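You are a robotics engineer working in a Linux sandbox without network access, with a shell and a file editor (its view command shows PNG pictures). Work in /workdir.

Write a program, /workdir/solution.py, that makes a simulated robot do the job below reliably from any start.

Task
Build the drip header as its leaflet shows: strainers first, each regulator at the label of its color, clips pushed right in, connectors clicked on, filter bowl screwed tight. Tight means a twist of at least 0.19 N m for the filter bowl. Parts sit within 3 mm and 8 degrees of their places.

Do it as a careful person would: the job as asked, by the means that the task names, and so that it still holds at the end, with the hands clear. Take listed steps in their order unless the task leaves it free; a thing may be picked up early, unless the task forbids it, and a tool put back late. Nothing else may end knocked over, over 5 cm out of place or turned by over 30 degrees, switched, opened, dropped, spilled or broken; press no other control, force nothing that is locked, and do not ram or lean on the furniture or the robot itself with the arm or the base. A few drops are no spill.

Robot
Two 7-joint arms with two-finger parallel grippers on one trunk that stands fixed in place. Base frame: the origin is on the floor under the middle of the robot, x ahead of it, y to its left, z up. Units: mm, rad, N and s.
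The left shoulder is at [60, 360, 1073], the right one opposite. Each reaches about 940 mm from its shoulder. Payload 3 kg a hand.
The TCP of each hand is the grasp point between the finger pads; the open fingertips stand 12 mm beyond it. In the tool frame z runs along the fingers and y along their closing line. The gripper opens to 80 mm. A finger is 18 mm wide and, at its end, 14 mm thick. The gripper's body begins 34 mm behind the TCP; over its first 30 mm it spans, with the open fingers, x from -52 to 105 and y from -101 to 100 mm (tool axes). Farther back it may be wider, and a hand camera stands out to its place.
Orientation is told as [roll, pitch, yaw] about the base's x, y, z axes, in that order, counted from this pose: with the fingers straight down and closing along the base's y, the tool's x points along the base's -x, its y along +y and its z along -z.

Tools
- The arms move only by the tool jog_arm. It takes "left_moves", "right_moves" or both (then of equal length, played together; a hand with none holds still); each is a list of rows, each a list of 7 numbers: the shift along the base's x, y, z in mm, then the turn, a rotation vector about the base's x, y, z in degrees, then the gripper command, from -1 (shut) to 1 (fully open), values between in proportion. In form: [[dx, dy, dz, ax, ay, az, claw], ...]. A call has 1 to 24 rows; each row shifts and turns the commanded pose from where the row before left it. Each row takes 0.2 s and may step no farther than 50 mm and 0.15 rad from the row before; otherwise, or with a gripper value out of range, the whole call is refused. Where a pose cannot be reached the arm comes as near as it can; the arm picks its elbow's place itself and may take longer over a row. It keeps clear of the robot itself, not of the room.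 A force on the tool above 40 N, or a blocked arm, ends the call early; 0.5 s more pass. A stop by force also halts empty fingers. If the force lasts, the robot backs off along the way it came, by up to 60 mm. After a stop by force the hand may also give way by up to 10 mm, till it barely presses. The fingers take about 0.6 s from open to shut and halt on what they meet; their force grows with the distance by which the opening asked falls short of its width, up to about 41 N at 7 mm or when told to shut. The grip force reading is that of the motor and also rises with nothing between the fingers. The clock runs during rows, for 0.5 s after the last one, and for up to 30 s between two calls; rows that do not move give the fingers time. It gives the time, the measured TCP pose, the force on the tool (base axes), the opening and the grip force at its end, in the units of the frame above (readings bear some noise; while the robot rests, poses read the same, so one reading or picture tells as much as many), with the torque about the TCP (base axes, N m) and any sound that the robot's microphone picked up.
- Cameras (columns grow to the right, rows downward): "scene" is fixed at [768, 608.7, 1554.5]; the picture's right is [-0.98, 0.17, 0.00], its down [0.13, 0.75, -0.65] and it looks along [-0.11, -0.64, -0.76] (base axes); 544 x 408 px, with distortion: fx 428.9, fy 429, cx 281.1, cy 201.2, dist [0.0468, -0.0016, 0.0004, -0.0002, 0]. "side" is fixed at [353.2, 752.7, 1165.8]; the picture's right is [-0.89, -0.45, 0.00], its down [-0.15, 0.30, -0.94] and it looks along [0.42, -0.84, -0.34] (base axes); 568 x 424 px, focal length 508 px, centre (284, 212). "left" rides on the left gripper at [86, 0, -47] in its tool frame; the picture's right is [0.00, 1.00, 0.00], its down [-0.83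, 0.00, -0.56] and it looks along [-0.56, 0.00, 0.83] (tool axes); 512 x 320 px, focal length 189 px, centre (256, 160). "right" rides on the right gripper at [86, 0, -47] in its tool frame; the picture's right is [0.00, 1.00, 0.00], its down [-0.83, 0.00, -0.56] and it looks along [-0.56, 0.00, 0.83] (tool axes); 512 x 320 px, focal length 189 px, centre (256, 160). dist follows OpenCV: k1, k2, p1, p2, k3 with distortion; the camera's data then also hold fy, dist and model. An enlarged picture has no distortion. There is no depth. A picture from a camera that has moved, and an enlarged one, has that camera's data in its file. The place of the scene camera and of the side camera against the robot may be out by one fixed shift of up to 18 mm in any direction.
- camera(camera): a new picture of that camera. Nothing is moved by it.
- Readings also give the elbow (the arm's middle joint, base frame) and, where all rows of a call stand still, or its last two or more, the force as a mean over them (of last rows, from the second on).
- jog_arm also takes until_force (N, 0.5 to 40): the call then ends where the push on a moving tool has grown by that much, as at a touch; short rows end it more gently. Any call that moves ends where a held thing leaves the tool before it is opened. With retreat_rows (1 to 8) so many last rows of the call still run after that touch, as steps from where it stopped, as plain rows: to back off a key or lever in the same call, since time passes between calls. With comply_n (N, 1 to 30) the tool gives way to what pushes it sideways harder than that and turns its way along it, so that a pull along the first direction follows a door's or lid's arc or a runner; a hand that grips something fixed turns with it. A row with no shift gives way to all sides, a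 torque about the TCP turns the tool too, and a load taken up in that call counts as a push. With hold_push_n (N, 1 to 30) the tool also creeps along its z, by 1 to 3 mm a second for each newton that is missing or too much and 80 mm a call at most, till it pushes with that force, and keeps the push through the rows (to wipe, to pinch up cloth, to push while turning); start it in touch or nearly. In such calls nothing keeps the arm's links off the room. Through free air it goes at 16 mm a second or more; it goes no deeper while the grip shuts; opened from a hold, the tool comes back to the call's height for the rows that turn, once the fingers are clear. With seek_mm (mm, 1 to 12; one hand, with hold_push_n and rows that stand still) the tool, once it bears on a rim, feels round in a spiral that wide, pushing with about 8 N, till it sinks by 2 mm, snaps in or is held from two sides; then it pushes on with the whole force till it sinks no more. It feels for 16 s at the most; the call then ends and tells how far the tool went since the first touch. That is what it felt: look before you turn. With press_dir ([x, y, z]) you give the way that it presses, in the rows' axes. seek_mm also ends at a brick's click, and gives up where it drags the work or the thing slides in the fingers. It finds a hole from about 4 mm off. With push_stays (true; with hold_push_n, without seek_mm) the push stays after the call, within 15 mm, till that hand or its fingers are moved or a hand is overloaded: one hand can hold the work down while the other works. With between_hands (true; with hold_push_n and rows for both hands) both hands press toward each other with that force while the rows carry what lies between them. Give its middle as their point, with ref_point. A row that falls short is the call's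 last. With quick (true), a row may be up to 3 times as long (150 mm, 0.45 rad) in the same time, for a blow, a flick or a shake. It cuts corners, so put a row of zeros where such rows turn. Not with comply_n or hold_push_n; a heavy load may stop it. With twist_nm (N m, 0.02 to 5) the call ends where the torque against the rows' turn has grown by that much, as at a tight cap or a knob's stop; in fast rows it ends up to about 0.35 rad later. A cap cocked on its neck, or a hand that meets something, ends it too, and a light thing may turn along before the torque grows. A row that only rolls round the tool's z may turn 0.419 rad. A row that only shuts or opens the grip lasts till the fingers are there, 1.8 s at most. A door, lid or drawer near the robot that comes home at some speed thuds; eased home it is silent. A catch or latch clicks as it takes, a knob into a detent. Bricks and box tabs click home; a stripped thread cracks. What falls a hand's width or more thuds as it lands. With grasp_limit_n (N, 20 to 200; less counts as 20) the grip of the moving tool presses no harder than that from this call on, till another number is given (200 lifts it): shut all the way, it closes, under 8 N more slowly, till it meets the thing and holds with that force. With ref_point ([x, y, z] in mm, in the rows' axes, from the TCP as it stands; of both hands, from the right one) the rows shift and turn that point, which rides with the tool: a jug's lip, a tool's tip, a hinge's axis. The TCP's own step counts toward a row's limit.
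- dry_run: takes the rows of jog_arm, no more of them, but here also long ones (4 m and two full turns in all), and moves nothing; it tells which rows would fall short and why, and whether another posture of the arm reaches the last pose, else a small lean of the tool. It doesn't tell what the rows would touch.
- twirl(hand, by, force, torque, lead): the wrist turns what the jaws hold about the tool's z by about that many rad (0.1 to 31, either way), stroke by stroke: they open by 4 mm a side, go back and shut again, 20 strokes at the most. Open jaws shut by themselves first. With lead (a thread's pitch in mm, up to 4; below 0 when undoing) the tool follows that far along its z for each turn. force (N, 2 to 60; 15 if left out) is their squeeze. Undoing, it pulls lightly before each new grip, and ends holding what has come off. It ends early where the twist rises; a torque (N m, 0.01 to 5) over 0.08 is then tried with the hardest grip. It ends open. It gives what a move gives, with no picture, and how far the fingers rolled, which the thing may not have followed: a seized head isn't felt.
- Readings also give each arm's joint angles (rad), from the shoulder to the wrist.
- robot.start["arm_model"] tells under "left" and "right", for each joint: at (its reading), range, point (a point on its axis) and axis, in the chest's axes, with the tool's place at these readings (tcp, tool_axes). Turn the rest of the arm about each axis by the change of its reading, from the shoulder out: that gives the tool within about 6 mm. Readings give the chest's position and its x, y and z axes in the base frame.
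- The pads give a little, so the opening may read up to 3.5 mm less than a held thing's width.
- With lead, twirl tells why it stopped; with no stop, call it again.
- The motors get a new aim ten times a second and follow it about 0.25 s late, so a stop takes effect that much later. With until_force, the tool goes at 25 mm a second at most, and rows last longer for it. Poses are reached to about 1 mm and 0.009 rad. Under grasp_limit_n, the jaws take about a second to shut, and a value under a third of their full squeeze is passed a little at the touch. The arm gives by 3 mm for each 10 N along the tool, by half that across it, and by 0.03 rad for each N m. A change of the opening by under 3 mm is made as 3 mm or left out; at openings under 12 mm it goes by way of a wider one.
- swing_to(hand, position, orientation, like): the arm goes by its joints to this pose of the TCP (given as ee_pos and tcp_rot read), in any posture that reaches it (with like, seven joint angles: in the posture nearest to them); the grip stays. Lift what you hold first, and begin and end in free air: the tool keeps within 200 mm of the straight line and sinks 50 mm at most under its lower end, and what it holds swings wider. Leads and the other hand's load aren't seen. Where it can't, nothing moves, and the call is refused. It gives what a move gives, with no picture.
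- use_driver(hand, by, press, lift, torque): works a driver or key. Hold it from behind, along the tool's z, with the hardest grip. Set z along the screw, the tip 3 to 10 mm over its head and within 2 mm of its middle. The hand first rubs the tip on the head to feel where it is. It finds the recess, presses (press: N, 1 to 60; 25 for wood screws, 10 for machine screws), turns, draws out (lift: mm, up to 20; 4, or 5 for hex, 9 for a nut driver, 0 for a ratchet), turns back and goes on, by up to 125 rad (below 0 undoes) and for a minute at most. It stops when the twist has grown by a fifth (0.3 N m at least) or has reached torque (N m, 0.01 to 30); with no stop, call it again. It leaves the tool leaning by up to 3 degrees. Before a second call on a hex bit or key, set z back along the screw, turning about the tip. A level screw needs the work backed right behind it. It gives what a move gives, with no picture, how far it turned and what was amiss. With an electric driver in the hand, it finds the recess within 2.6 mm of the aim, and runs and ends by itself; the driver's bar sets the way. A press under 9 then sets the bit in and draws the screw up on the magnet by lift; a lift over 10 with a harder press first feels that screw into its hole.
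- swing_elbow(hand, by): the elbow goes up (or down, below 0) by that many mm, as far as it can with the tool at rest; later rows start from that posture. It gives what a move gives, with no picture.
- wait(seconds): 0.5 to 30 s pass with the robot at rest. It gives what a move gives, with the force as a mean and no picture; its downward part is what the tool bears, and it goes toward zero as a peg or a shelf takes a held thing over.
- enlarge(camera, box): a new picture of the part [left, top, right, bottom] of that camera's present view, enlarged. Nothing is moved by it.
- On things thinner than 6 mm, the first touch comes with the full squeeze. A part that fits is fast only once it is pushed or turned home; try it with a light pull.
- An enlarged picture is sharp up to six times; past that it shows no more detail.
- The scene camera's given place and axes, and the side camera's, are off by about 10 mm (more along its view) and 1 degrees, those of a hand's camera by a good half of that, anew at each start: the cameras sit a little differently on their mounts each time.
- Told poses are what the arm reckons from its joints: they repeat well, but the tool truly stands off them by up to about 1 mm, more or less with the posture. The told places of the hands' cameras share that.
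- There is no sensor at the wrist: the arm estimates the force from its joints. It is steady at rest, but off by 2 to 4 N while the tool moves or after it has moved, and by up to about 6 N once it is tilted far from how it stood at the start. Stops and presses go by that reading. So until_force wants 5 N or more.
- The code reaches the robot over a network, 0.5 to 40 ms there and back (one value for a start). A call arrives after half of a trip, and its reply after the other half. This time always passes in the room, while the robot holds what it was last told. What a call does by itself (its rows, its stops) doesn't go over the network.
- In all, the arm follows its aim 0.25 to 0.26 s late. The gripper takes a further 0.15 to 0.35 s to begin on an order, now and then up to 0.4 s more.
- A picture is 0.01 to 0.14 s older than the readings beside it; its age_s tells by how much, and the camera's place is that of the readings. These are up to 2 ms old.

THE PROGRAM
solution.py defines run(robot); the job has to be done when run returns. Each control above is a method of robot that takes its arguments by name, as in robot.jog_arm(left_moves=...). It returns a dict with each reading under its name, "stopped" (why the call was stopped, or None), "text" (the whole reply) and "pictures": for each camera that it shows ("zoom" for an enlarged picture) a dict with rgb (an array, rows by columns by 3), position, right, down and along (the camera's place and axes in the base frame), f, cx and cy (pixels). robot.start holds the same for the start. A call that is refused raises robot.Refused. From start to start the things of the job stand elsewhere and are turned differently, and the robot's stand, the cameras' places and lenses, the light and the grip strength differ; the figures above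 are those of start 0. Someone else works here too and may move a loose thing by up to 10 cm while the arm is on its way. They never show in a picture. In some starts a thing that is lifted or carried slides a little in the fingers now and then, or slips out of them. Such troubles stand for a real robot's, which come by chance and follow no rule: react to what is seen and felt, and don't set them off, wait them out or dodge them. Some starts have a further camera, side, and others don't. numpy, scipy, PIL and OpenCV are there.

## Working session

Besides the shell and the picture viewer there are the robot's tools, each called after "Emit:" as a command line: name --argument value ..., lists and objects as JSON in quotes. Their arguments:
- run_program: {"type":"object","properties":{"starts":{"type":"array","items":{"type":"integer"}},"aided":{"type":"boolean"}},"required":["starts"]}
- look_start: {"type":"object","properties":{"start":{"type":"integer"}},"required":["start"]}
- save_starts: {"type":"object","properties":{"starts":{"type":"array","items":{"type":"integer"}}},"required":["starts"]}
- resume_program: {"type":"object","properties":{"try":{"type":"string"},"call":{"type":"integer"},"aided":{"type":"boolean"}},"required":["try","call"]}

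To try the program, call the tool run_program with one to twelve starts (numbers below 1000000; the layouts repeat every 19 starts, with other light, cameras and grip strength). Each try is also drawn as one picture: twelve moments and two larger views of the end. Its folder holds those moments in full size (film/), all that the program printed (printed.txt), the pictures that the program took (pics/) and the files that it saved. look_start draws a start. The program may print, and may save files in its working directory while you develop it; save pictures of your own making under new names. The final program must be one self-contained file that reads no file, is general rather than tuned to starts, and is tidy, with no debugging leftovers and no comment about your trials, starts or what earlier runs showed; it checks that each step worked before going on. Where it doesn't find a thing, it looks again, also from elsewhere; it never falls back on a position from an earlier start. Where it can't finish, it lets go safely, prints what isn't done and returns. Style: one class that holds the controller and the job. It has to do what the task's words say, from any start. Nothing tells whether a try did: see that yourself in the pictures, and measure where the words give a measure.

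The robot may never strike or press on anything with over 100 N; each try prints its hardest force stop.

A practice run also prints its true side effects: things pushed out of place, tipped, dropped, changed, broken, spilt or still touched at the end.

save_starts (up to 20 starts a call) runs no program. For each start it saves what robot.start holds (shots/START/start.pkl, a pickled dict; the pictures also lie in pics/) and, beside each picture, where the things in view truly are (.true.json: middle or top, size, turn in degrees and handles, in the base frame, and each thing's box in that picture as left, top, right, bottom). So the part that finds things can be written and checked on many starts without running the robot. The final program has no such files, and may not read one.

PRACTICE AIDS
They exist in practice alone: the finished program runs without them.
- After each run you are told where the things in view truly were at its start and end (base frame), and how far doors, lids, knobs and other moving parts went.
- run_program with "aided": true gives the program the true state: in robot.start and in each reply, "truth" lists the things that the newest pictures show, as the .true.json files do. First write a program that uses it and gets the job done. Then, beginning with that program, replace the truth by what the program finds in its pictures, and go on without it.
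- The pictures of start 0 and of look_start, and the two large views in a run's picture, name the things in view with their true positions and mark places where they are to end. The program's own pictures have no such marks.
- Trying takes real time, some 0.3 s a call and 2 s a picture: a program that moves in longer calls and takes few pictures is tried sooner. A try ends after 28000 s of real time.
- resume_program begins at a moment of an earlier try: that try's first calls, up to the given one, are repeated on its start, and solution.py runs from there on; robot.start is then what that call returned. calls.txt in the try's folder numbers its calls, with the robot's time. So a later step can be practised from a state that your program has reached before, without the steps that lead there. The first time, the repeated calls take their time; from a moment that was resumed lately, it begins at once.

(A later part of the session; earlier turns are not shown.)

```bash
cd /workdir; sed -n 1,520p solution.py
```

```text
"""Builds the drip header: strainers, regulators, clips, connectors, filter screen, bowl.

Lengths are in mm. A pose is a 4 x 4 matrix in the base frame. The z axis of a round part
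runs from its foot to its top; the x axis of a clip runs from its handle to its tips.
"""
from contextlib import suppress
from itertools import combinations, permutations, product
from types import SimpleNamespace as Record

import cv2
import numpy as np
from scipy.ndimage import maximum_filter1d
from scipy.spatial import ConvexHull
from scipy.spatial.transform import Rotation


def require(condition, trouble):
    if not condition:
        raise RuntimeError(trouble)


def batches(items, size=400):
    return [items[first:first + size] for first in range(0, len(items), size)]


# ---------------------------------------------------------------- poses

def rotated(vector):
    """The pose, or poses, of a turn about the origin by a rotation vector."""
    vector = np.array(vector, float)
    pose = np.zeros(vector.shape[:-1] + (4, 4))
    pose[..., :3, :3] = Rotation.from_rotvec(vector).as_matrix()
    pose[..., 3, 3] = 1
    return pose


def turned(axis, degrees):
    return rotated(np.multiply.outer(np.radians(degrees), np.eye(3)["xyz".index(axis)]))


def shifted(x=0.0, y=0.0, z=0.0):
    shift = np.stack(np.broadcast_arrays(x, y, z), -1)
    pose = np.tile(np.eye(4), shift.shape[:-1] + (1, 1))
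    pose[..., :3, 3] = shift
    return pose


def inverted(pose):
    return np.linalg.inv(pose)


def placed(pose, points):
    """Points of a thing's own frame in the frame that its pose, or poses, are told in."""
    return points @ np.swapaxes(pose[..., :3, :3], -1, -2) + pose[..., None, :3, 3]


def difference(start, end):
    """The shift and the rotation vector that lead from one pose to another."""
    turn = end[..., :3, :3] @ np.swapaxes(start[..., :3, :3], -1, -2)
    return end[..., :3, 3] - start[..., :3, 3], Rotation.from_matrix(turn).as_rotvec()


def nudged(pose, twist, pivot):
    """The pose after a shift (twist[:3]) and a turn (twist[3:]) about a pivot."""
    motion = rotated(twist[..., 3:])
    motion[..., :3, 3] = twist[..., :3] + pivot - motion[..., :3, :3] @ pivot
    return motion @ pose


def apart(start, end):
    """The distance in mm and the angle in degrees between two poses."""
    shift, turn = difference(start, end)
    return np.linalg.norm(shift), np.degrees(np.linalg.norm(turn))


def leaning(azimuth, tilt, side=1):
    """Fingers that lean from straight down toward an azimuth; side 1 has the camera ahead."""
    return turned("z", azimuth) @ turned("y", -tilt) @ np.diag([side, -side, -1.0, 1.0])


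def unit(vectors):
    return vectors / (np.linalg.norm(vectors, axis=-1, keepdims=True) + 1e-9)


# ---------------------------------------------------------------- arms

EASY_POSTURE = np.array([0, 0.4, 0, 1.6, 0, 1.3, -0.8])
POSTURE_SPREAD = np.array([1.2, 0.7, 0.3, 0.8, 1.2, 1.2, 2.8])
POSTURE_WEIGHT = np.array([0, 0, 0.6, 0, 0.3, 0, 0])


def arm_model(start, hand):
    """An arm's joint axes, with a table of postures from which to solve for a pose."""
    told, chest = start["arm_model"][hand], np.eye(4)
    chest[:3, :3], chest[:3, 3] = np.transpose(start["chest axes"]), start["chest position"]
    tool = shifted(*told["tcp"])
    tool[:3, :3] = Rotation.from_matrix(np.transpose(told["tool_axes"])).as_matrix()
    arm = Record(zero=np.array(told["at"]), limits=np.transpose(told["range"]), tool=chest @ tool,
                 points=placed(chest, np.array(told["point"])),
                 axes=unit(np.array(told["axis"])) @ chest[:3, :3].T)
    arm.postures = EASY_POSTURE + POSTURE_SPREAD * np.random.default_rng(0).uniform(-1, 1, (6000, 7))
    arm.keys = pose_keys(forward(arm, arm.postures)[0])
    arm.handicaps = np.float32(0.5 * (arm.keys ** 2).sum(1) + 0.06 * arm.postures[:, 4] ** 2)
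    return arm


def pose_keys(poses):
    wrist = poses[:, :3, 3] - 200 * poses[:, :3, 2]
    return np.hstack([wrist / 400, poses[:, :3, 0], poses[:, :3, 2]]).astype(np.float32)


def forward(arm, postures):
    """For each posture: the tool's pose, a point on each joint's axis and that axis."""
    link, points, axes = np.tile(np.eye(4), (len(postures), 1, 1)), [], []
    for point, axis, angle in zip(arm.points, arm.axes, (postures - arm.zero).T):
        points.append(link[:, :3, :3] @ point + link[:, :3, 3])
        axes.append(link[:, :3, :3] @ axis)
        joint = rotated(np.outer(angle, axis))
        joint[:, :3, 3] = point - joint[:, :3, :3] @ point
        link = link @ joint
    return link @ arm.tool, np.stack(points, 1), np.stack(axes, 1)


def inverse(arm, poses):
    """Postures for the tool's poses, and the strain of each: infinite where out of reach."""
    nearness = pose_keys(poses) @ arm.keys.T - arm.handicaps
    postures = arm.postures[nearness.argmax(1)]
    low, high = arm.limits[0] + 0.1, arm.limits[1] - 0.1
    low[3] = 0.62
    for step in range(40):
        tool, points, axes = forward(arm, postures)
        shift, turn = difference(tool, poses)
        error = np.hstack([shift / 300, turn])
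        size = np.linalg.norm(error, axis=1, keepdims=True)
        slopes = np.concatenate([np.cross(axes, tool[:, None, :3, 3] - points) / 300, axes], 2)
        crowding = np.maximum(low + 0.35 - postures, 0) - np.maximum(postures - high + 0.35, 0)
        pull = (POSTURE_WEIGHT * (EASY_POSTURE - postures) + crowding) * (0.5 if step < 28 else 0)
        wanted = error / np.maximum(1, size / 0.4) - (pull[:, None] @ slopes)[:, 0]
        normal = np.swapaxes(slopes, 1, 2) @ slopes + 1e-3 * np.eye(6)
        change = pull + (slopes @ np.linalg.solve(normal, wanted[..., None]))[..., 0]
        postures = np.clip(postures + np.clip(change, -0.4, 0.4), low, high)
    strain = (POSTURE_WEIGHT * (postures - EASY_POSTURE) ** 2 + 40 * crowding ** 2).sum(1)
    return postures, np.where(size[:, 0] < 2e-3, strain, np.inf)


def strains(arm, poses):
    """The strain of each pose, solved for only where the wrist is within reach."""
    result = np.full(len(poses), np.inf)
    near = np.linalg.norm(poses[:, :3, 3] - 200 * poses[:, :3, 2] - arm.points[1], axis=1) < 806
    for some in batches(np.flatnonzero(near)):
        result[some] = inverse(arm, poses[some])[1]
    return result


# ---------------------------------------------------------------- shapes

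FACETS = 16


def solid(corners, colour):
    """A convex piece: its corners, bounding planes, faces and sharp edges."""
    corners = np.array(corners, float)
    hull = ConvexHull(corners)
    planes = np.unique(hull.equations.round(4), axis=0)
    edges = [corners[np.delete(hull.simplices[face], corner)]
             for (face, corner), other in np.ndenumerate(hull.neighbors)
             if face < other and hull.equations[face, :3] @ hull.equations[other, :3] < 0.85]
    return Record(corners=corners, planes=planes, colour=colour, edges=edges, barrel=None,
                  faces=corners[hull.simplices], normals=hull.equations[:, :3])


def block(xs, ys, zs, colour):
    return solid(list(product(xs, ys, zs)), colour)


def ring(radius, z, count):
    angles = np.arange(count) * 2 * np.pi / count
    return np.c_[radius * np.cos(angles), radius * np.sin(angles), np.full(count, z)]


def lathed(*sections, frame=np.eye(4)):
    """Round pieces about a frame's z axis, from rows of z0, z1, r0, r1 and colour."""
    pieces = []
    for z0, z1, r0, r1, colour in sections:
        piece = solid(placed(frame, np.r_[ring(r0, z0, FACETS), ring(r1, z1, FACETS)]), colour)
        piece.edges, piece.barrel = [], (frame, z0, z1, r0, r1)
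        pieces.append(piece)
    return pieces


def stroke(start, end, spacing):
    """Points along a line, each followed by the line's direction."""
    count = max(1, round(np.linalg.norm(end - start) / spacing))
    points = start + np.outer((np.arange(count) + 0.5) / count, end - start)
    return np.c_[points, np.tile(unit(end - start), (count, 1))]


def shape(pieces, spacing):
    """A union of pieces, with samples of its skin and of the edges that show from any side."""
    planes = np.tile([0, 0, 0, -1.0], (len(pieces), max(len(p.planes) for p in pieces), 1))
    skin, colours, edges = [], [], []
    for index, piece in enumerate(pieces):
        planes[index, :len(piece.planes)] = piece.planes
        sides = piece.faces[:, 1:] - piece.faces[:, :1]
        areas = np.cumsum(np.linalg.norm(np.cross(sides[:, 0], sides[:, 1]), axis=1) / 2)
        face = np.searchsorted(areas, np.arange(spacing ** 2 / 2, areas[-1], spacing ** 2))
        shares = np.outer(np.arange(1, len(face) + 1), [0.7549, 0.5698]) % 1
        shares = np.where(shares.sum(1, keepdims=True) > 1, 1 - shares, shares)
        points = piece.faces[face, 0] + np.einsum("ni,nij->nj", shares, sides[face])
        skin.append(np.c_[points, piece.normals[face]])
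        colours += [piece.colour] * len(face)
        edges += [stroke(start, end, 0.7 * spacing) for start, end in piece.edges]
        if piece.barrel:
            frame, z0, z1, r0, r1 = piece.barrel
            for radius, z in ((r0, z0), (r1, z1)):
                rim = placed(frame, ring(radius, z, 24))
                edges.append(np.c_[rim, unit(np.roll(rim, 1, 0) - np.roll(rim, -1, 0))])
    skin, edges = np.vstack(skin), np.vstack(edges)
    probes = skin[:, :3] + 0.05 * skin[:, 3:]
    bare = ((planes[..., :3] @ probes.T + planes[..., 3:]).max(1) > 0).all(0)
    edges = edges[np.unique(edges[:, :3].round(1), axis=0, return_index=True)[1]]
    return Record(pieces=pieces, planes=planes, spacing=spacing, edges=edges,
                  points=skin[bare, :3], normals=skin[bare, 3:], colours=np.array(colours)[bare],
                  corners=np.vstack([piece.corners for piece in pieces]),
                  round=all(piece.barrel for piece in pieces))


def hull_points(body):
    return np.r_[body.points, body.edges[:, :3], body.corners]


def slab(*levels):
    """A piece of the hand, from rows of z and the extents in x and y there."""
    return solid([(x, y, z) for z, xs, ys in levels for x in xs for y in ys], "white")


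TOLD_MOUNT = shifted(86, 0, -47) @ turned("y", -34.14) @ turned("z", 90)
FINGER = shape([slab((12, (-9, 9), (0, 14)), (-10, (-9, 9), (0, 15))),
                slab((-10, (-9, 9), (0, 17)), (-22, (-11, 11), (0, 27)), (-36, (-11, 11), (0, 27)))], 3.5)
PALM = shape([slab((-34, (-20, 20), (-102, 102)), (-100, (-32, 32), (-102, 102)))], 8)
WRIST = shape([slab((-45, (-53, -20), (-17, 17)), (-82, (-53, -20), (-17, 17))),
               slab((-42, (75, 110), (-15, 15)), (-76, (75, 110), (-15, 15))),
               slab((-58, (80, 100), (-8, 8)), (-125, (10, 40), (-8, 8))),
               *lathed((-300, -100, 66, 52, "white"))], 12)


def hand_points(opening, fingers_only=False):
    finger = hull_points(FINGER) + (0, opening / 2, 0)
    return np.vstack([finger, finger * (1, -1, 1), *map(hull_points, () if fingers_only else (PALM, WRIST))])


# ---------------------------------------------------------------- the things on the bench

SOCKETS = (0.0, -65.0, -130.0, -195.0)
FILTER = 90.0
LABEL_COLOURS = ("green", "red", "yellow", "blue")
GRIP_TILTS = (-40, -20, 0, 20, 35, 45, 55, 65, 90, 115, 135)


def header_shape(labels):
    """The header, about the foot of the first socket's axis; the labels lie toward -x."""
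    pieces = [block((-59.6, 50), (-243.5, 155), (0, 17.4), "board"),
              *lathed((-233, -219, 14.1, 14.1, "dark"), (-219, 133, 12.2, 12.2, "dark"),
                      (133, 155.2, 13.1, 13.1, "yellow"), frame=shifted(z=33) @ turned("x", -90)),
              *lathed((19, 52, 26.8, 26.8, "dark"), (52, 68.3, 20.5, 19.6, "dark"),
                      (68.3, 83.2, 9.3, 8, "dark"), frame=shifted(y=FILTER))]
    for y, label in zip(SOCKETS, labels):
        pieces += [block((-58.5, -35), (y - 28, y + 28), (18.36, 18.4), label),
                   *lathed((30, 87.1, 16.9, 16.9, "dark"), (87.1, 87.14, 11.6, 11.6, "dark"), frame=shifted(y=y))]
    return shape(pieces, 8)


def label_points(y):
    return np.array(list(product(range(-55, -38, 4), y + np.arange(-24, 25, 4), [18.4])))


def rack_shape():
    holes = [lathed((16, 16.04, 10.8, 10.8, "wood"), frame=shifted(x, y))[0] for x in (-32, 32) for y in (-32, 32)]
    return shape([block((-50, 50), (-60, 60), (0, 4), "wood"), block((-51, 51), (-51, 51), (4, 16), "wood"),
                  *holes], 8)


def regulator_shape(colour):
    return shape(lathed((0, 10.6, 9.4, 10, colour), (10.6, 17.6, 7, 7, colour), (17.6, 23.8, 9.5, 9.5, colour),
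                        (23.8, 27.5, 15, 15, colour), (27.5, 55.7, 13, 13, colour),
                        (55.7, 71, 7.3, 7.5, "dark"), (71, 74, 7.5, 6.2, "dark")), 4.5)


def clip_shape():
    fork = [solid([(x, side * y, z) for x, y in ((4.5, 7.4), (4.5, 12.4), (23.5, 7.4), (23.5, 12.4),
                                                 (28.5, 9), (28.5, 10.9)) for z in (0, 3.5)], "white")
            for side in (-1, 1)] + [block((-7.5, 4.5), (-12.4, 12.4), (0, 3.5), "white")]
    for piece in fork:
        piece.edges = [edge for edge in piece.edges if edge[:, 2].min() > 0]
    return shape([block((-28.2, -5.2), (-5.8, 5.8), (0.8, 17.4), "white"), *fork], 3)


def grip_spot(frame, width, cost, tilts=GRIP_TILTS, slant=0.4):
    """Where to hold a part: a frame for the TCP, the hand's tilts in it, and the steepest line of closing."""
    return Record(frame=frame, width=width, cost=cost, tilts=tilts, slant=slant)


def across(z, width, cost, offset=0.0, slant=0.15):
    """A spot where the fingers close across a round part, with the TCP offset toward the hand."""
    return grip_spot(shifted(-offset, 0, z), width, cost, slant=slant)


def endwise(length):
    """The spots where the fingers close on the two ends of a round part."""
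    frame = shifted(z=length / 2) @ turned("x", 90)
    return [grip_spot(frame @ shifted(x, 0, 4.5), length, 5 + abs(x) / 3, [0], 0.15) for x in (0, -5, 5)]


def clip_spots():
    """The spots where the fingers close on a clip's handle and, if it has tumbled, on its whole length."""
    whole = [shifted(0.2, 0, 7) @ inverted(rest) @ shifted(0, 4, 6.7) @ turned("z", 90) for rest in TUMBLED]
    return [grip_spot(shifted(-22, 0, 16.8), 11.6, 0), grip_spot(shifted(-12, 0, 18.5), 11.6, 4),
            *[grip_spot(shifted(-16.7, 0, 19) @ turned("z", yaw), 23, 5) for yaw in (-90, 90)],
            *[grip_spot(frame, 56.7, 6, (-40, -20, 20, 40)) for frame in whole]]


def grips_at(body, spots):
    """The grips in which only the pads touch a part; those cost more that have the camera see it end on."""
    grips = []
    for spot in spots:
        for tilt, side in product(spot.tilts, (1, -1)):
            pose = spot.frame @ leaning(0, tilt, side)
            x, y, z = placed(inverted(pose), hull_points(body)).T
            on_palm = (z < -31) & (np.abs(x) < 24)
            on_fingers = (np.abs(x) < 9.5) & (np.abs(z) < 12.5) & (np.abs(y) > spot.width / 2 + 0.5)
            off_axis = np.hypot(*(pose @ TOLD_MOUNT)[:2, 3]) / (1.5 * body.corners[:, 0].max() + 24)
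            end_on = body.round * max(1 - off_axis, 0)
            cost = spot.cost + 4 * end_on + 0.5 * (side < 0) + (min(tilt, 65) / 40 - 1) ** 2
            if not (on_palm | on_fingers).any():
                grips += [Record(pose=pose, width=spot.width, opening=min(spot.width + gap, 80), slant=spot.slant,
                                 cost=cost + extra) for gap, extra in ((14, 0), (7, 3))]
    return grips


def kind_of_part(body, rests, spots, seat, way, clear, entered, caught, proof, short=0, push=0):
    """What the job knows of a kind of part.

    rests: the ways in which it can lie on the bench; spots: where to hold it.
    seat: its x and z against its socket or the filter; way: the direction in which it goes in.
    In mm before the seat it is still free (clear), past the rim (entered), safe from falling (caught)
    and let go (short). push: the force that drives it home.
    proof: the merit that a fit at its seat needs, as the empty seat bears some likeness to it.
    """
    return Record(body=body, rests=rests, grips=grips_at(body, spots), seat=seat, way=way, clear=clear,
                  entered=entered, caught=caught, proof=proof, short=short, push=push)


STANDING, LYING, UPENDED = np.eye(4), turned("y", 90), turned("x", 180)
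TUMBLED = [turned("x", 115), turned("x", -115), UPENDED]
UP, DOWN, AHEAD = np.array([0, 0, 1.0]), np.array([0, 0, -1.0]), np.array([1.0, 0, 0])
RACK = rack_shape()
KINDS = {
    **{colour + " regulator": kind_of_part(
        regulator_shape(colour), [STANDING, LYING],
        [across(46, 26, 0, 3.5), across(72, 15, 3), across(26, 30, 4, 3), *endwise(74)],
        seat=(0, 63), way=DOWN, clear=52, entered=19, caught=12, proof=0.8, push=16) for colour in LABEL_COLOURS},
    "connector": kind_of_part(
        shape(lathed((0, 20.1, 13.45, 13.45, "yellow"), (20.1, 24.7, 12.6, 12.6, "yellow"),
                     (24.7, 26.2, 12.6, 11.1, "yellow"), (26.2, 32, 5.3, 4.4, "yellow"),
                     (32, 38, 5.7, 4.4, "yellow"), (38, 44, 5.7, 4.3, "yellow")), 4), [STANDING, LYING],
        [across(17, 26.9, 0, 3.5), across(8, 26.9, 2, 3.5), *endwise(44)],
        seat=(0, 119), way=DOWN, clear=32, entered=16.5, caught=2, proof=0.92, push=26),
    "bowl": kind_of_part(
        shape(lathed((0, 20, 25.7, 25.8, "mesh"), (20, 82.8, 24, 23.8, "pane"),
                     (82.8, 85.5, 23.8, 21.3, "glass")), 7), [STANDING, LYING, UPENDED],
        [across(68, 48, 0), across(40, 48, 2), across(15, 51.5, 4), across(45, 48, 8, 7, slant=0.55)],
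        seat=(0, 63), way=DOWN, clear=78, entered=3.5, caught=3.5, proof=0.78),
    "screen": kind_of_part(
        shape(lathed((0, 8, 14.8, 14.8, "dark"), (8, 52.3, 14.35, 14.35, "steel"),
                     (52.3, 60, 14.9, 14.9, "dark"), (60, 60.04, 11, 11, "dark")), 4.5), [STANDING, LYING],
        [across(45, 29.5, 0, 2), across(25, 29.5, 3, 2), *endwise(60)],
        seat=(0, 68), way=DOWN, clear=28, entered=10, caught=10, proof=0.92, push=10),
    "clip": kind_of_part(
        clip_shape(), [STANDING, *TUMBLED, turned("y", -90)], clip_spots(),
        seat=(-12, 77.2), way=AHEAD, clear=42, entered=24, caught=12, proof=0.7, push=22),
    "strainer": kind_of_part(
        shape(lathed((0, 1.8, 9.85, 9.85, "mesh"), (1.8, 14.8, 9.33, 9.33, "steel"), (14.8, 16.6, 9.9, 9.9, "mesh"),
                     (17.56, 17.6, 7.9, 7.9, "white"), (17.6, 54.5, 3.33, 3.33, "white"),
                     (54.5, 58.1, 3.33, 1.55, "white")), 3), [STANDING, LYING],
        [across(55, 6.8, 0), across(55, 6.8, 2, 7), across(36, 6.8, 3, 9), across(9, 19.7, 4, 7)],
        seat=(0, 44), way=DOWN, clear=55, entered=10, caught=10, proof=0.6, short=6),
}
FINGERTIPS = Record(body=Record(round=True), grips=[
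    Record(pose=leaning(0, tilt, side) @ shifted(9 * side, y, -13), width=gap, opening=gap, slant=0.15,
           cost=(tilt + gap) / 30)
    for tilt in (10, 25, 35, 45, 55) for side in (1, -1) for gap, y in ((0, 0), (80, -47), (80, 47))])


def thing(name, pose):
    return Record(name=name, kind=KINDS[name], body=KINDS[name].body, pose=pose)


def shortfall(kind, pose, seat):
    """How far a part still has to go along its way to a seat."""
    return (seat - pose)[:3, 3] @ seat[:3, :3] @ kind.way


# ---------------------------------------------------------------- pictures

FILM = np.array([512, 320])

# Brightness, red over green and green over blue (logarithms, against the bench top): means, spreads.
COLOURS = {
    "bench": (-0.10, 0.00, 0.00, 0.17, 0.016, 0.016),
    "glass": (-0.12, 0.04, 0.06, 0.17, 0.03, 0.02),
    "white": (0.20, 0.13, 0.10, 0.20, 0.03, 0.025),
    "dark": (-1.00, 0.13, 0.07, 0.38, 0.045, 0.035),
    "mesh": (-0.62, 0.04, 0.01, 0.15, 0.028, 0.02),
    "board": (-0.45, 0.44, 0.35, 0.28, 0.06, 0.09),
    "wood": (-0.20, 0.34, 0.37, 0.30, 0.04, 0.06),
    "yellow": (-0.52, 0.33, 0.95, 0.38, 0.06, 0.26),
    "red": (-0.65, 1.00, 0.13, 0.30, 0.20, 0.06),
    "green": (-0.70, -0.38, 0.50, 0.35, 0.22, 0.13),
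    "blue": (-0.50, -0.15, -0.36, 0.28, 0.14, 0.11),
}
BLENDS = {**{colour: [colour] for colour in COLOURS}, "label": LABEL_COLOURS,
          "mesh": ["mesh", "dark"], "pane": ["glass", "mesh", "dark"], "steel": ["white", "glass", "mesh", "dark"]}
CHANNELS = list(BLENDS)


def colour_features(rgb):
    logs = np.log(cv2.GaussianBlur(rgb.astype(np.float32), (0, 0), 0.8) + 12)
    return logs @ np.float32([[1 / 3, 1, 0], [1 / 3, -1, 1], [1 / 3, 0, -1]])


def bench_tint(views):
    """The commonest bluish colour of a camera's pictures of the bench."""
    tints = np.vstack([colour_features(view.rgb)[::4, ::4, 1:].reshape(-1, 2) for view in views])
    counts, *bins = np.histogram2d(*tints.T, bins=40, range=[(-0.4, 0.0), (-0.35, 0.05)])
    peak = np.unravel_index(cv2.GaussianBlur(counts, (0, 0), 1).argmax(), counts.shape)
    rough = np.array([edges[index] for edges, index in zip(bins, peak)])
    return np.median(tints[np.abs(tints - rough).max(1) < 0.04], axis=0)


def colour_evidence(view):
    """For each pixel and channel, from -1 (another colour) to 1 (that colour)."""
    features = colour_features(view.rgb)
    features[..., 1:] -= view.camera.tint
    bench = np.abs(features[..., 1:]).max(2) < 0.03
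    features[..., 0] -= np.percentile(features[bench, 0], 60) if bench.mean() > 0.03 else np.log(160)
    fits = {colour: -4 * np.log1p((((features - np.float32(model[:3])) / np.float32(model[3:])) ** 2).sum(2) / 5)
            - np.float32(np.log(model[3:]).sum()) for colour, model in COLOURS.items()}
    evidence = []
    for blend in BLENDS.values():
        rival = np.max([fit - 2 * (colour != "bench") for colour, fit in fits.items() if colour not in blend], 0)
        evidence.append(np.tanh((np.max([fits[colour] for colour in blend], 0) - np.maximum(rival, -1)) / 2))
    return np.float16(np.dstack(evidence) * view.open[..., None])


def eye(view):
    return view.tool @ view.camera.mount


def project(view, points):
    """Pixel places of points, their depths, and which of them lie in the picture."""
    return on_film(view, placed(inverted(eye(view)), points))


def on_film(view, points):
    depths = np.maximum(points[..., 2], 1)
    pixels = points[..., :2] * (view.f / depths)[..., None] + np.float32(view.centre)
    columns, rows = pixels[..., 0], pixels[..., 1]
    return pixels, depths, (depths > 20) & (columns > 1) & (rows > 1) & (columns < FILM[0] - 1) & (rows < FILM[1] - 1)


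def sampled(image, pixels, inside, *channel):
    """The image's values at pixel places; 0 outside."""
    pixels = (pixels * inside[..., None]).astype(int)
    return image[(pixels[..., 1], pixels[..., 0], *channel)].astype(np.float32) * inside


def silhouette(view, pieces, pose, margin):
    """The pixels that the pieces cover, widened by a margin in mm."""
    mask = np.zeros(view.rgb.shape[:2], np.uint8)
    for piece in pieces:
        pixels, depths, _ = project(view, placed(pose, piece.corners))
        if depths.min() > 5:
            fill(mask, pixels, margin * view.f / depths.mean(), 1)
    return mask > 0


def fill(image, corners, margin, value):
    """Paints the hull of the corners, widened by a margin."""
    hull = cv2.convexHull(np.round((corners - 0.5) * 16).astype(np.int32))
    cv2.fillConvexPoly(image, hull, value, shift=4)
    if margin >= 0.75:
        cv2.polylines(image, [hull], True, value, round(2 * margin), shift=4)


def explain(view, known):
    """Takes a known thing's pixels out of the evidence for others."""
    for colour in sorted({piece.colour for piece in known.body.pieces}):
        mask = silhouette(view, [piece for piece in known.body.pieces if piece.colour == colour], known.pose, 2)
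        view.evidence[mask & (view.evidence[..., CHANNELS.index(colour)] > -0.6), 1:] = -0.25


def support(body, poses, views, others=None):
    """For each pose: the seen area of a thing, and that area counted by how its colours match.

    Given the other things, there is only one pose, and what they hide of it is left out.
    """
    channels = np.array([CHANNELS.index(colour) for colour in body.colours])
    skin, normals = np.float32(body.points), np.float32(body.normals)
    seen, matched = np.zeros(len(poses)), np.zeros(len(poses))
    for view in views:
        local = np.float32(inverted(eye(view)) @ poses)
        near = np.flatnonzero(on_film(view, placed(local, skin[::len(skin) // 8]))[2].any(1))
        for some in batches(near):
            pixels, _, inside = on_film(view, placed(local[some], skin))
            if others is not None:
                inside &= shown(body.points, body, poses[0], view, others)
            sights = unit(np.einsum("nij,ni->nj", local[some, :3, :3], -local[some, :3, 3]) - skin.mean(0))
            facing = np.maximum(sights @ normals.T, 0) * inside * body.spacing ** 2
            seen[some] += facing.sum(1)
            matched[some] += (facing * sampled(view.evidence, pixels, inside, channels)).sum(1)
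```

```bash
cd /workdir; sed -n 520,960p solution.py
```

```text
            matched[some] += (facing * sampled(view.evidence, pixels, inside, channels)).sum(1)
    return seen, matched


def middle(body, pose):
    return placed(pose, (body.corners.min(0) + body.corners.max(0))[None] / 2)[..., 0, :]


def separation(one, other):
    return np.linalg.norm(middle(one.body, one.pose) - middle(other.body, other.pose))


def climb(body, poses, views, spread, rounds):
    """Random search from the poses for the best colour match; spread's rows are the free twists."""
    rng = np.random.default_rng(0)
    for step in range(rounds + 1):
        best = poses[np.argsort(-support(body, poses, views)[1])[:5]]
        twists = rng.normal(size=(70, len(spread))) @ spread * 0.7 ** step
        poses = np.r_[best, nudged(np.resize(best, (70, 4, 4)), twists, middle(body, best[0]))]
    return best[0]


def hidden(points, viewpoint, body, pose):
    """Which of the points a body hides from a viewpoint."""
    local = placed(inverted(pose), np.r_[points, [viewpoint]])
    heights = body.planes[..., :3] @ local.T + body.planes[..., 3:] + 0.3
    starts, rises = heights[..., :-1], heights[..., -1:] - heights[..., :-1]
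    crossing = -starts / np.where(np.abs(rises) < 1e-9, 1e-9, rises)
    enter = np.where(rises <= -1e-9, crossing, 0).max(1, initial=0)
    leave = np.where(rises > -1e-9, crossing, 1).min(1, initial=1)
    return (enter < leave).any(0)


def shown(points, body, pose, view, others):
    """Which of a thing's own points a view shows."""
    points = placed(pose, points)
    visible = project(view, points)[2]
    for other in [Record(body=body, pose=pose), *view.own_hand, *others]:
        visible[visible] = ~hidden(points[visible], eye(view)[:3, 3], other.body, other.pose)
    return visible


def outline(body, pose, view, others):
    """The points of a thing's edges that a view shows, and their directions, in its own frame."""
    viewpoint, edges = eye(view)[:3, 3], [body.edges]
    for frame, z0, z1, r0, r1 in (piece.barrel for piece in body.pieces if piece.barrel):
        x, y, _ = placed(inverted(pose @ frame), viewpoint[None])[0]
        if z1 - z0 > 3 and np.hypot(x, y) > 1.5 * r0:
            for angle in np.arctan2(y, x) + np.array([-1, 1]) * np.arccos(r0 / np.hypot(x, y)):
                ends = np.c_[np.outer([r0, r1], [np.cos(angle), np.sin(angle)]), [z0, z1]]
                edges.append(stroke(*placed(frame, ends), 0.4 * body.spacing))
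    edges = np.vstack(edges)
    edges = edges[shown(edges[:, :3], body, pose, view, others)]
    spots = (project(view, placed(pose, edges[:, :3]))[0] - project(view, pose[None, :3, 3])[0]) / view.f
    spots *= np.linalg.norm(viewpoint - pose[:3, 3]) / (0.4 * body.spacing)
    edges = edges[np.unique(spots.round() @ (1, 1000), return_index=True)[1]]
    return edges[:, :3], edges[:, 3:]


def edge_planes(view, points, directions, reach):
    """Seeks an edge within reach of each point: the planes through the camera and it, and its contrast."""
    pixels, depths, _ = project(view, points)
    along = unit(project(view, points + 0.1 * directions)[0] - pixels)
    across = along[:, ::-1] * (-1, 1)
    span = max(2.5, reach * view.f / np.median(depths))
    offsets = np.arange(-round(2 * span) - 2, round(2 * span) + 3) / 2
    profile = 0
    for slide in (-1.5, 0, 1.5):
        probes = (pixels + slide * along)[:, None] + offsets[:, None] * across[:, None] - 0.5
        profile += cv2.remap(view.smooth, probes.astype(np.float32), None, cv2.INTER_LINEAR,
                             borderMode=cv2.BORDER_REPLICATE)
    slopes, offsets = np.linalg.norm(profile[:, 4:] - profile[:, :-4], axis=2) / 6, offsets[2:-2]
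    peaks = (slopes[:, 1:-1] >= slopes[:, :-2]) & (slopes[:, 1:-1] > slopes[:, 2:])
    strengths = peaks * np.sqrt(slopes[:, 1:-1]) * np.exp(-(offsets[1:-1] / span) ** 2)
    best, each = strengths.argmax(1) + 1, np.arange(len(points))
    before, at, after = (slopes[each, best + step] for step in (-1, 0, 1))
    found = offsets[best] + np.clip((before - after) / (before - 2 * at + after - 1e-6), -1, 1) / 4
    rays = np.c_[(pixels + found[:, None] * across - view.centre) / view.f, np.ones(len(points))]
    return unit(np.cross(rays, np.c_[along, np.zeros(len(points))])), at * peaks.any(1)


def sight(body, pose, view, others, reach):
    """Points of a thing's edges, each with the plane (camera axes) and the weight of the edge seen near it."""
    points, directions = outline(body, pose, view, others)
    if len(points) == 0:
        return view, points, points, np.zeros(0)
    normals, contrast = edge_planes(view, placed(pose, points), directions @ pose[:3, :3].T, reach)
    return view, points, normals, np.minimum(contrast / 12, 1) * (contrast > 2.5)


def fit_edges(body, pose, views, spread, reaches, others=(), camera=None, guesses=None):
    """Moves a pose, within the twists of spread, till the thing's edges lie on those in the views.

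    Given a camera, its mount is fitted too; guesses are first poses, one for each view.
    Returns the pose and the share of its edges that were found.
    """
    amounts = np.zeros(len(spread) + 6)
    mount_spread = np.diag([8, 8, 8, 0.02, 0.02, 0.02]) * (camera is not None)
    for reach in reaches:
        sightings = [sight(body, guess, view, others, reach)
                     for view, guess in zip(views, guesses or [pose] * len(views))]
        trust = np.hstack([sighting[3] for sighting in sightings])
        for scale in reach * np.array([8, 4, 2, 1, 0.5, 0.5] if guesses else [0.6, 0.33, 0.33]):
            pivot, slopes, misses = middle(body, pose), [], []
            for view, points, normals, _ in sightings:
                world, outward = placed(pose, points), normals @ eye(view)[:3, :3].T
                local = placed(inverted(eye(view)), world)
                slopes.append(np.c_[np.c_[outward, np.cross(world - pivot, outward)] @ spread.T,
                                    -np.c_[normals, np.cross(local, normals)] @ mount_spread])
                misses.append((normals * local).sum(1))
            slopes, misses = np.vstack(slopes), np.hstack(misses)
            weights = trust / (1 + (misses / scale) ** 2) / (0.5 * reach) ** 2
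            change = -np.linalg.solve(slopes.T @ (weights[:, None] * slopes) + np.eye(len(amounts)),
                                      slopes.T @ (weights * misses) + amounts)
            amounts += change
            pose = nudged(pose, change[:-6] @ spread, pivot)
            if camera:
                camera.mount = camera.mount @ nudged(np.eye(4), change[-6:] @ mount_spread, np.zeros(3))
        guesses = None
    met = (np.abs(misses) < reaches[-1] * (0.4 + 0.08 * body.spacing)) & (trust > 0)
    return pose, met.sum() / max(len(met), 20)


def freedom(slide, spin, rise=0.0, tip=0.0):
    """Twists of a thing on the bench: mm along it, degrees about the vertical, mm up, degrees over."""
    return np.diag([slide, slide, rise, *np.radians([tip, tip, spin])])


def set_aside(view, fixtures, bench):
    """Clears the evidence of fixed things and of wide areas that are not the bench top; marks the rest as bare.

    Along the rim of a wide area bright colours are kept, for a part may overhang the bench's edge.
    """
    foreign = view.evidence[..., 0] <= 0
    for fixture in fixtures:
        explain(view, fixture)
        foreign &= ~silhouette(view, fixture.body.pieces, fixture.pose, 3)
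    radius = round(36 * view.f / (eye(view)[2, 3] - bench))
    disc = cv2.getStructuringElement(cv2.MORPH_ELLIPSE, (2 * radius + 1,) * 2)
    padded = np.pad(np.uint8(foreign), 2 * radius, constant_values=1)
    wide = cv2.dilate(cv2.morphologyEx(padded, cv2.MORPH_OPEN, disc), np.ones((5, 5)))
    wide = wide[2 * radius:-2 * radius, 2 * radius:-2 * radius] > 0
    view.evidence[wide] = np.minimum(view.evidence[wide], np.isin(CHANNELS, LABEL_COLOURS))
    view.evidence[(cv2.erode(np.uint8(wide), disc) > 0) & view.open] = -0.25
    view.bare = ~wide & view.open


def yawed(body, rest, step):
    """The poses of a thing that rests in one way on z = 0, with its middle over the origin."""
    pose = shifted(*-middle(body, rest)[:2], -placed(rest, body.corners)[:, 2].min()) @ rest
    return turned("z", np.arange(0, 360, 360 if body.round and abs(rest[2, 2]) > 0.99 else step)) @ pose


def proposals(body, rests, views, floor):
    """Poses of a thing, in each way it can rest on a floor's relief, wherever the views show one of its colours."""
    step, poses = 1.6 * body.spacing, []
    channels = [CHANNELS.index(colour) for colour in set(body.colours)]
    tinted = [view.evidence[..., channels].max(2) for view in views]
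    x, y = (axis.ravel() for axis in np.meshgrid(np.arange(470, 1050, step), np.arange(-680, 680, step)))
    z = floor[tuple(np.int32(np.c_[x, y] - MAP_ORIGIN).T)]
    spots = np.unique(np.r_[np.c_[x, y, z], np.c_[x, y, np.full(len(x), floor.min())]], axis=0)
    for rest in rests:
        ways = yawed(body, rest, 20)
        points = spots + middle(body, ways[0])
        votes = sum(sampled(image, *project(view, points)[::2]) for view, image in zip(views, tinted))
        poses += [shifted(*spots[votes > 0.5].T) @ way for way in ways]
    return np.concatenate(poses)


def appraised(body, pose, views, spread, reaches, others):
    """A thing fitted near a pose, with the shares of its colours and edges that the views bear out."""
    pose, edges = fit_edges(body, pose, views, spread, reaches, others)
    seen, matched = np.ravel(support(body, pose[None], views, others))
    colours = matched / (seen + 0.05 * len(body.points) * body.spacing ** 2)
    return Record(body=body, pose=pose, weight=matched * edges, colours=colours, edges=edges,
                  merit=edges + colours / 2)


def fit_held(body, pose, view, others, trust):
    """The best fit of a part between the fingers, where it may have slid or turned about their closing line.

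    trust, up to 1, is how much the given pose is favoured over others.
    """
    axes = view.tool[:3, :3].T
    play = np.block([[np.diag([2, 0.5, 2]) @ axes, np.zeros((3, 3))],
                     [np.zeros((3, 3)), np.diag(np.radians([0.5, 4, 0.5])) @ axes]])
    slides = np.r_[np.zeros((1, 6)), np.random.default_rng(0).normal(size=(120, 6)) * (1, 0, 1, 0, 1, 0)] @ play
    fits = [appraised(body, pose, [view], play, (2.5, 1.5, 1, 0.7, 0.7, 0.4), others)]
    for twists, reach in ((slides[:40], 1.6), (2.8 * slides, 3)):
        fits += [appraised(body, start, [view], play, (reach, 1.5, 1, 0.7, 0.4), others)
                 for start in nudged(pose, twists, view.tool[:3, 3])]
        best = max(fits, key=lambda fit: fit.merit
                   + trust * (0.06 * (fit is fits[0]) - min(sum(apart(pose, fit.pose)) / 80, 0.2)))
        if best.edges > 1.1 - 0.42 * trust:
            break
    return best


def settle(body, poses, views, others, loose):
    """The best fit of a thing near the given poses: flat on the bench or, if it is loose, propped up."""
    starts = np.array([climb(body, pose[None], views, freedom(body.spacing, 10), 6) for pose in poses])
    fits = [appraised(body, pose, views, freedom(3, 4, 2 * loose), (3, 2, 1.5, 1), others) for pose in starts]
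    best = max(fits, key=lambda fit: fit.weight)
    if not loose:
        return best
    if body.round and abs(best.pose[2, 2]) < 0.5:
        fits += [appraised(body, best.pose @ shifted(z=slide), views, freedom(3, 4, 2), (3, 2, 1.5, 1), others)
                 for slide in (-14, -7, 7, 14)]
        best = max(fits, key=lambda fit: fit.weight)
    propped = climb(body, starts, views, freedom(5, 8, 7, 14), 9)
    propped = appraised(body, propped, views, freedom(2, 4, 2, 4), (3, 2, 1.5, 1), others)
    return propped if propped.weight > 1.2 * best.weight else best


def find(body, rests, count, views, floor, others, loose=True):
    """Up to count things of one shape, best first; the search goes on while any of them is doubtful."""
    views = [Record(**{**vars(view), "evidence": view.evidence.copy()}) for view in views]
    poses, found = proposals(body, rests, views, floor), []
    places, ways = middle(body, poses), np.c_[poses[:, 2], poses[:, 0, :3] > 0.01].round(2)
    seen, matched = support(body, poses, views)
    ranks = matched / (seen + 0.2 * len(body.points) * body.spacing ** 2)
    reach = 0.25 * np.ptp(body.corners, axis=0).max()
    for _ in range(count + 6):
        if sum(fit.merit > 0.88 for fit in found) == count or len(poses) == 0 or ranks.max() < -0.1:
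            break
        distances = np.linalg.norm(places - places[ranks.argmax()], axis=1)
        near = np.flatnonzero((distances < 2 * reach) & (ranks > -1))
        near = near[np.argsort(-matched[near])]
        firsts = near[np.sort(np.unique(ways[near], axis=0, return_index=True)[1])[:3]]
        fit = settle(body, poses[firsts], views, others, loose)
        ranks[(distances < reach) | (np.linalg.norm(places - middle(body, fit.pose), axis=1) < reach)] = -1
        if fit.merit > 0.55 and fit.colours > 0.15:
            found.append(fit)
            for view in views:
                explain(view, fit)
            near = np.flatnonzero((np.linalg.norm(places - middle(body, fit.pose), axis=1) < 5 * reach) & (ranks > -1))
            matched[near] = support(body, poses[near], views)[1]
            ranks[near] = matched[near] / (seen[near] + 0.2 * len(body.points) * body.spacing ** 2)
    return sorted(found, key=lambda fit: -fit.merit)[:count]


# ---------------------------------------------------------------- room for the hands

MAP_ORIGIN, MAP_SIZE = np.array([350, -750]), (850, 1500)


def relief(terrain, things):
    """The height of the bench and all that stands on it, in cells of a millimetre."""
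    layer = np.zeros_like(terrain)
    pieces = [placed(each.pose, piece.corners) for each in things for piece in each.body.pieces]
    for corners in sorted(pieces, key=lambda corners: corners[:, 2].max()):
        fill(layer, (corners[:, :2] - MAP_ORIGIN)[:, ::-1], 0, corners[:, 2].max())
    return np.maximum(terrain, layer)


def widened(heights, margin):
    outline = cv2.MORPH_ELLIPSE if margin < 10 else cv2.MORPH_RECT
    return cv2.dilate(heights, cv2.getStructuringElement(outline, (2 * margin + 1,) * 2))


def overlap(heights, poses, points):
    """For each pose: how deep the deepest of the points lies in a relief."""
    frames = np.float32(shifted(*-MAP_ORIGIN) @ poses)[:, :3].swapaxes(0, 1)
    points, depths = np.float32(np.c_[points, np.ones(len(points))].T), np.zeros(len(poses))
    for some in batches(np.arange(len(poses)), 50):
        x, y, z = frames[:, some] @ points
        cells = x.astype(np.int32) * MAP_SIZE[1] + y.astype(np.int32)
        depths[some] = (heights.take(cells, mode="clip") - z).max(-1)
    return depths


def arched(path, heights, points):
    """A path raised, in one arch, till the points that ride along it clear a relief."""
    needs = maximum_filter1d(overlap(heights, path, points) + 18 + path[:, 2, 3], 9)
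    arch = np.minimum(np.maximum.accumulate(needs), np.maximum.accumulate(needs[::-1])[::-1])
    return shifted(z=np.maximum(arch - path[:, 2, 3], 0)) @ path


def drawn_in(path, lane):
    """A path that slopes from both its ends to the lower one's height, and toward the robot as far as x = lane."""
    x, y, z = path[:, :3, 3].T
    asides = np.abs(y - y[[0, -1], None])
    lows = np.maximum((z[[0, -1], None] - 1.5 * asides).max(0), z.min())
    return shifted(-np.clip(x - lane, 0, asides.min(0)), 0, np.minimum(lows - z, 0)) @ path


def chart(views, bench):
    """Where the views show bare bench, and a terrain that rises steeply over whatever stands behind that."""
    x, y = np.meshgrid(*(np.arange(0, size, 5) + start for size, start in zip(MAP_SIZE, MAP_ORIGIN)), indexing="ij")
    points = np.stack([x, y, np.full(x.shape, bench)], -1)
    votes = sum(sampled(view.bare, *project(view, points)[::2]) for view in views)
    bare = cv2.morphologyEx(np.uint8(votes > 0), cv2.MORPH_CLOSE, np.ones((3, 3))) > 0
    depths = np.cumsum(np.cumsum(~bare & (np.cumsum(bare, 0) > 20), 0) > 0, 0)
    rises = cv2.dilate(np.float32(np.minimum(10 * depths + 20 * (depths > 0), 290)), np.ones((1, 13)))
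    return tuple(np.kron(cells, np.ones((5, 5))).astype(np.float32) for cells in (bare, bench + rises))


def spins(body, poses):
    """For each pose, the poses that a part cannot be told from; the first has a level y axis."""
    if not body.round:
        return poses[:, None]
    level = np.degrees(np.arctan2(poses[:, 2, 1], poses[:, 2, 0])) * (np.abs(poses[:, 2, 2]) < 0.995)
    return poses[:, None] @ turned("z", (level[:, None] + np.arange(0, 360, 10)).ravel()).reshape(-1, 36, 4, 4)


def crowding(reliefs, tools, grip):
    """The cost of the hand's nearness to things, from reliefs of growing margin; infinite in the first."""
    points, shut = hand_points(grip.opening), hand_points(grip.width, fingers_only=True)
    costs = np.where(overlap(reliefs[0], tools, np.r_[shut, points[::29]]) < -0.8, 0, np.inf)
    touching = np.flatnonzero(costs == 0)
    for heights, cost in zip(reliefs[::-1], (1, 4, np.inf)):
        touching = touching[overlap(heights, tools[touching], points) > -0.8]
        costs[touching] = cost
    return costs


def cheapest(holds, count):
    """Which grips are among the cheapest of those that will do."""
    costs = holds[0].min((0, 1))
    return np.isfinite(costs) & (costs <= np.sort(costs)[count - 1])


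def slanted(part, tool, slant):
    """The tool's pose, turned about a lying round part's axis till its line of closing has a slant."""
    axis = part.pose[:3, 2]
    if not part.body.round or abs(axis @ tool[:3, 1]) > 0.5 or abs(axis[2]) > 0.8:
        return tool
    angle = (slant - tool[2, 1]) / np.cross(axis, tool[:3, 1])[2]
    return nudged(tool, np.r_[0, 0, 0, angle * axis], part.pose[:3, 3])


# ---------------------------------------------------------------- the job

SIDES = {"left": 1, "right": -1}
BENCH = 740.0
STATIONS = ((585, 460), (745, 460), (745, 280), (745, 90), (585, 90), (585, 280))
OUTLOOKS = ((-15, 12, -1), (-65, 10, -1), (30, 10, -1), (-15, 35, -1), (-45, 45, 1))
NUDGES = ((0, 0), (0, 0), (1.5, 0), (-1.5, 0), (3, 0), (-3, 0), (0, 1.5), (0, -1.5), (4.5, 0), (-4.5, 0))
THREAD_DEPTH, TIGHT_TWIST = 9.0, 0.45
PATIENCE = 15


class DripHeaderJob:
    """The controller of both arms, and the job that they do."""

    def __init__(self, robot):
        self.robot, self.troubles = robot, (RuntimeError, ValueError, robot.Refused)
        self.readings = dict(robot.start)
        self.arms = {hand: arm_model(robot.start, hand) for hand in SIDES}
        self.openings = {hand: robot.start[hand + "_opening"] for hand in SIDES}
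        self.cameras = {hand: Record(mount=TOLD_MOUNT, tint=None) for hand in SIDES}
        self.unparked = set(SIDES)
        self.bench = BENCH
        self.terrain, self.bare = np.full(MAP_SIZE, BENCH + 100, np.float32), None
        self.header, self.headers = None, {}
        self.fixed, self.loose, self.places = [], [], []
        self.held, self.surveyed, self.mishaps = None, False, []

    # ------------------------------------------------------------ motion

    def tool(self, hand):
        pose = shifted(*self.readings[hand + "_ee_pos"])
        pose[:3, :3] = Rotation.from_euler("xyz", self.readings[hand + "_tcp_rot"]).as_matrix()
        return pose @ leaning(0, 0, -1)

    def rows(self, hand, poses, step, turn):
        """Rows for jog_arm that lead through the poses, at most step mm and turn rad each."""
        poses = np.array([self.tool(hand), *poses])
        shifts, turns = difference(poses[:-1], poses[1:])
        lengths = np.maximum(np.linalg.norm(shifts, axis=1) / step, np.linalg.norm(turns, axis=1) / turn)
        marks = np.r_[0, np.cumsum(lengths + 1e-6)]
        stops = np.linspace(0, marks[-1], int(np.ceil(marks[-1])) + 1)
        leg = np.clip(np.searchsorted(marks, stops) - 1, 0, len(lengths) - 1)
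        share = ((stops - marks[leg]) / np.diff(marks)[leg])[:, None]
        path = rotated(share * turns[leg]) @ poses[leg]
        path[:, :3, 3] = poses[leg, :3, 3] + share * shifts[leg]
        shifts, turns = difference(path[:-1], path[1:])
        return np.c_[shifts, np.degrees(turns), np.full(len(shifts), self.rest(hand)[0][6])].tolist()

    def rest(self, hand, count=1):
        return [[0.0] * 6 + [float(np.clip(self.openings[hand] / 40 - 1, -1, 1))]] * count

    def jog(self, hand, rows, **options):
        """Plays rows; returns why they were stopped, if they were."""
        for some in batches(rows, 24):
            self.readings.update(self.robot.jog_arm(**{hand + "_moves": some}, **options))
            if self.readings["stopped"]:
                break
        return self.readings["stopped"]

    def move(self, hand, *poses, step=40, within=3.0):
        """Goes through free air by way of the poses, more gently with a part in the fingers."""
        step = min(step, 20) if self.held else step
        for _ in range(3):
            stop = self.jog(hand, self.rows(hand, poses, step, 0.14) + self.rest(hand))
            require(not stop, f"the {hand} arm was stopped: {stop}")
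            distance, angle = apart(self.tool(hand), poses[-1])
            if distance < within and angle < within:
                return
            poses = poses[-1:]
        require(distance < 4 and angle < 4, f"the {hand} arm fell short")

    def press(self, hand, goal, force):
        """Goes slowly toward a pose till the push has grown by a force; returns whether it has."""
        step = max(1.5, apart(self.tool(hand), goal)[0] / 21)
        return bool(self.jog(hand, self.rows(hand, [goal], step, 0.03) + self.rest(hand, 2), until_force=force))

    def set_opening(self, hand, opening):
        self.openings[hand] = opening
        self.jog(hand, self.rest(hand, 4))

    def route(self, hand, pose, offset, opening):
        """The way of a hand's joints to an offset from a pose; a part is kept low and before the header if it can."""
        arm = self.arms[hand]
        postures = np.linspace(self.readings[hand + "_joint angles"], inverse(arm, pose[None])[0][0], 50)
        path = shifted(*np.linspace(0, offset, 50).T) @ forward(arm, postures)[0]
        path[0], path[-1] = self.tool(hand), shifted(*offset) @ pose
        path[:, 2, 3] = np.linspace(*path[[0, -1], 2, 3], len(path))
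        heights = widened(relief(self.terrain, self.fixed + self.loose), 20)
        bulk = hand_points(max(self.readings[hand + "_opening"], opening))
        if self.held and self.held.hand == hand:
            bulk = np.r_[bulk, placed(self.held.pose, self.held.body.corners)]
            low = arched(drawn_in(path, self.header.pose[0, 3] - 85), heights, bulk)
            solved, strain = inverse(arm, low)
            if strain.max() < strain[[0, -1]].max() + 2 and np.abs(np.diff(solved, axis=0)).max() < 0.35:
                return low
        return arched(path, heights, bulk)

    def travel(self, hand, pose, offset=(0, 0, 0), opening=None):
        """Takes a hand over everything to an offset from a pose, with the other hand out of its way."""
        if hand not in self.unparked:
            self.park()
        self.unparked.add(hand)
        opening = self.openings[hand] if opening is None else opening
        path, goal = self.route(hand, pose, offset, opening), shifted(*offset) @ pose
        if apart(self.tool(hand), path[0])[0] > 1:
            self.move(hand, path[0])
        self.openings[hand] = opening
        self.move(hand, *path[1:])
        if apart(path[-1], goal)[0] > 1:
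            self.move(hand, goal)
```

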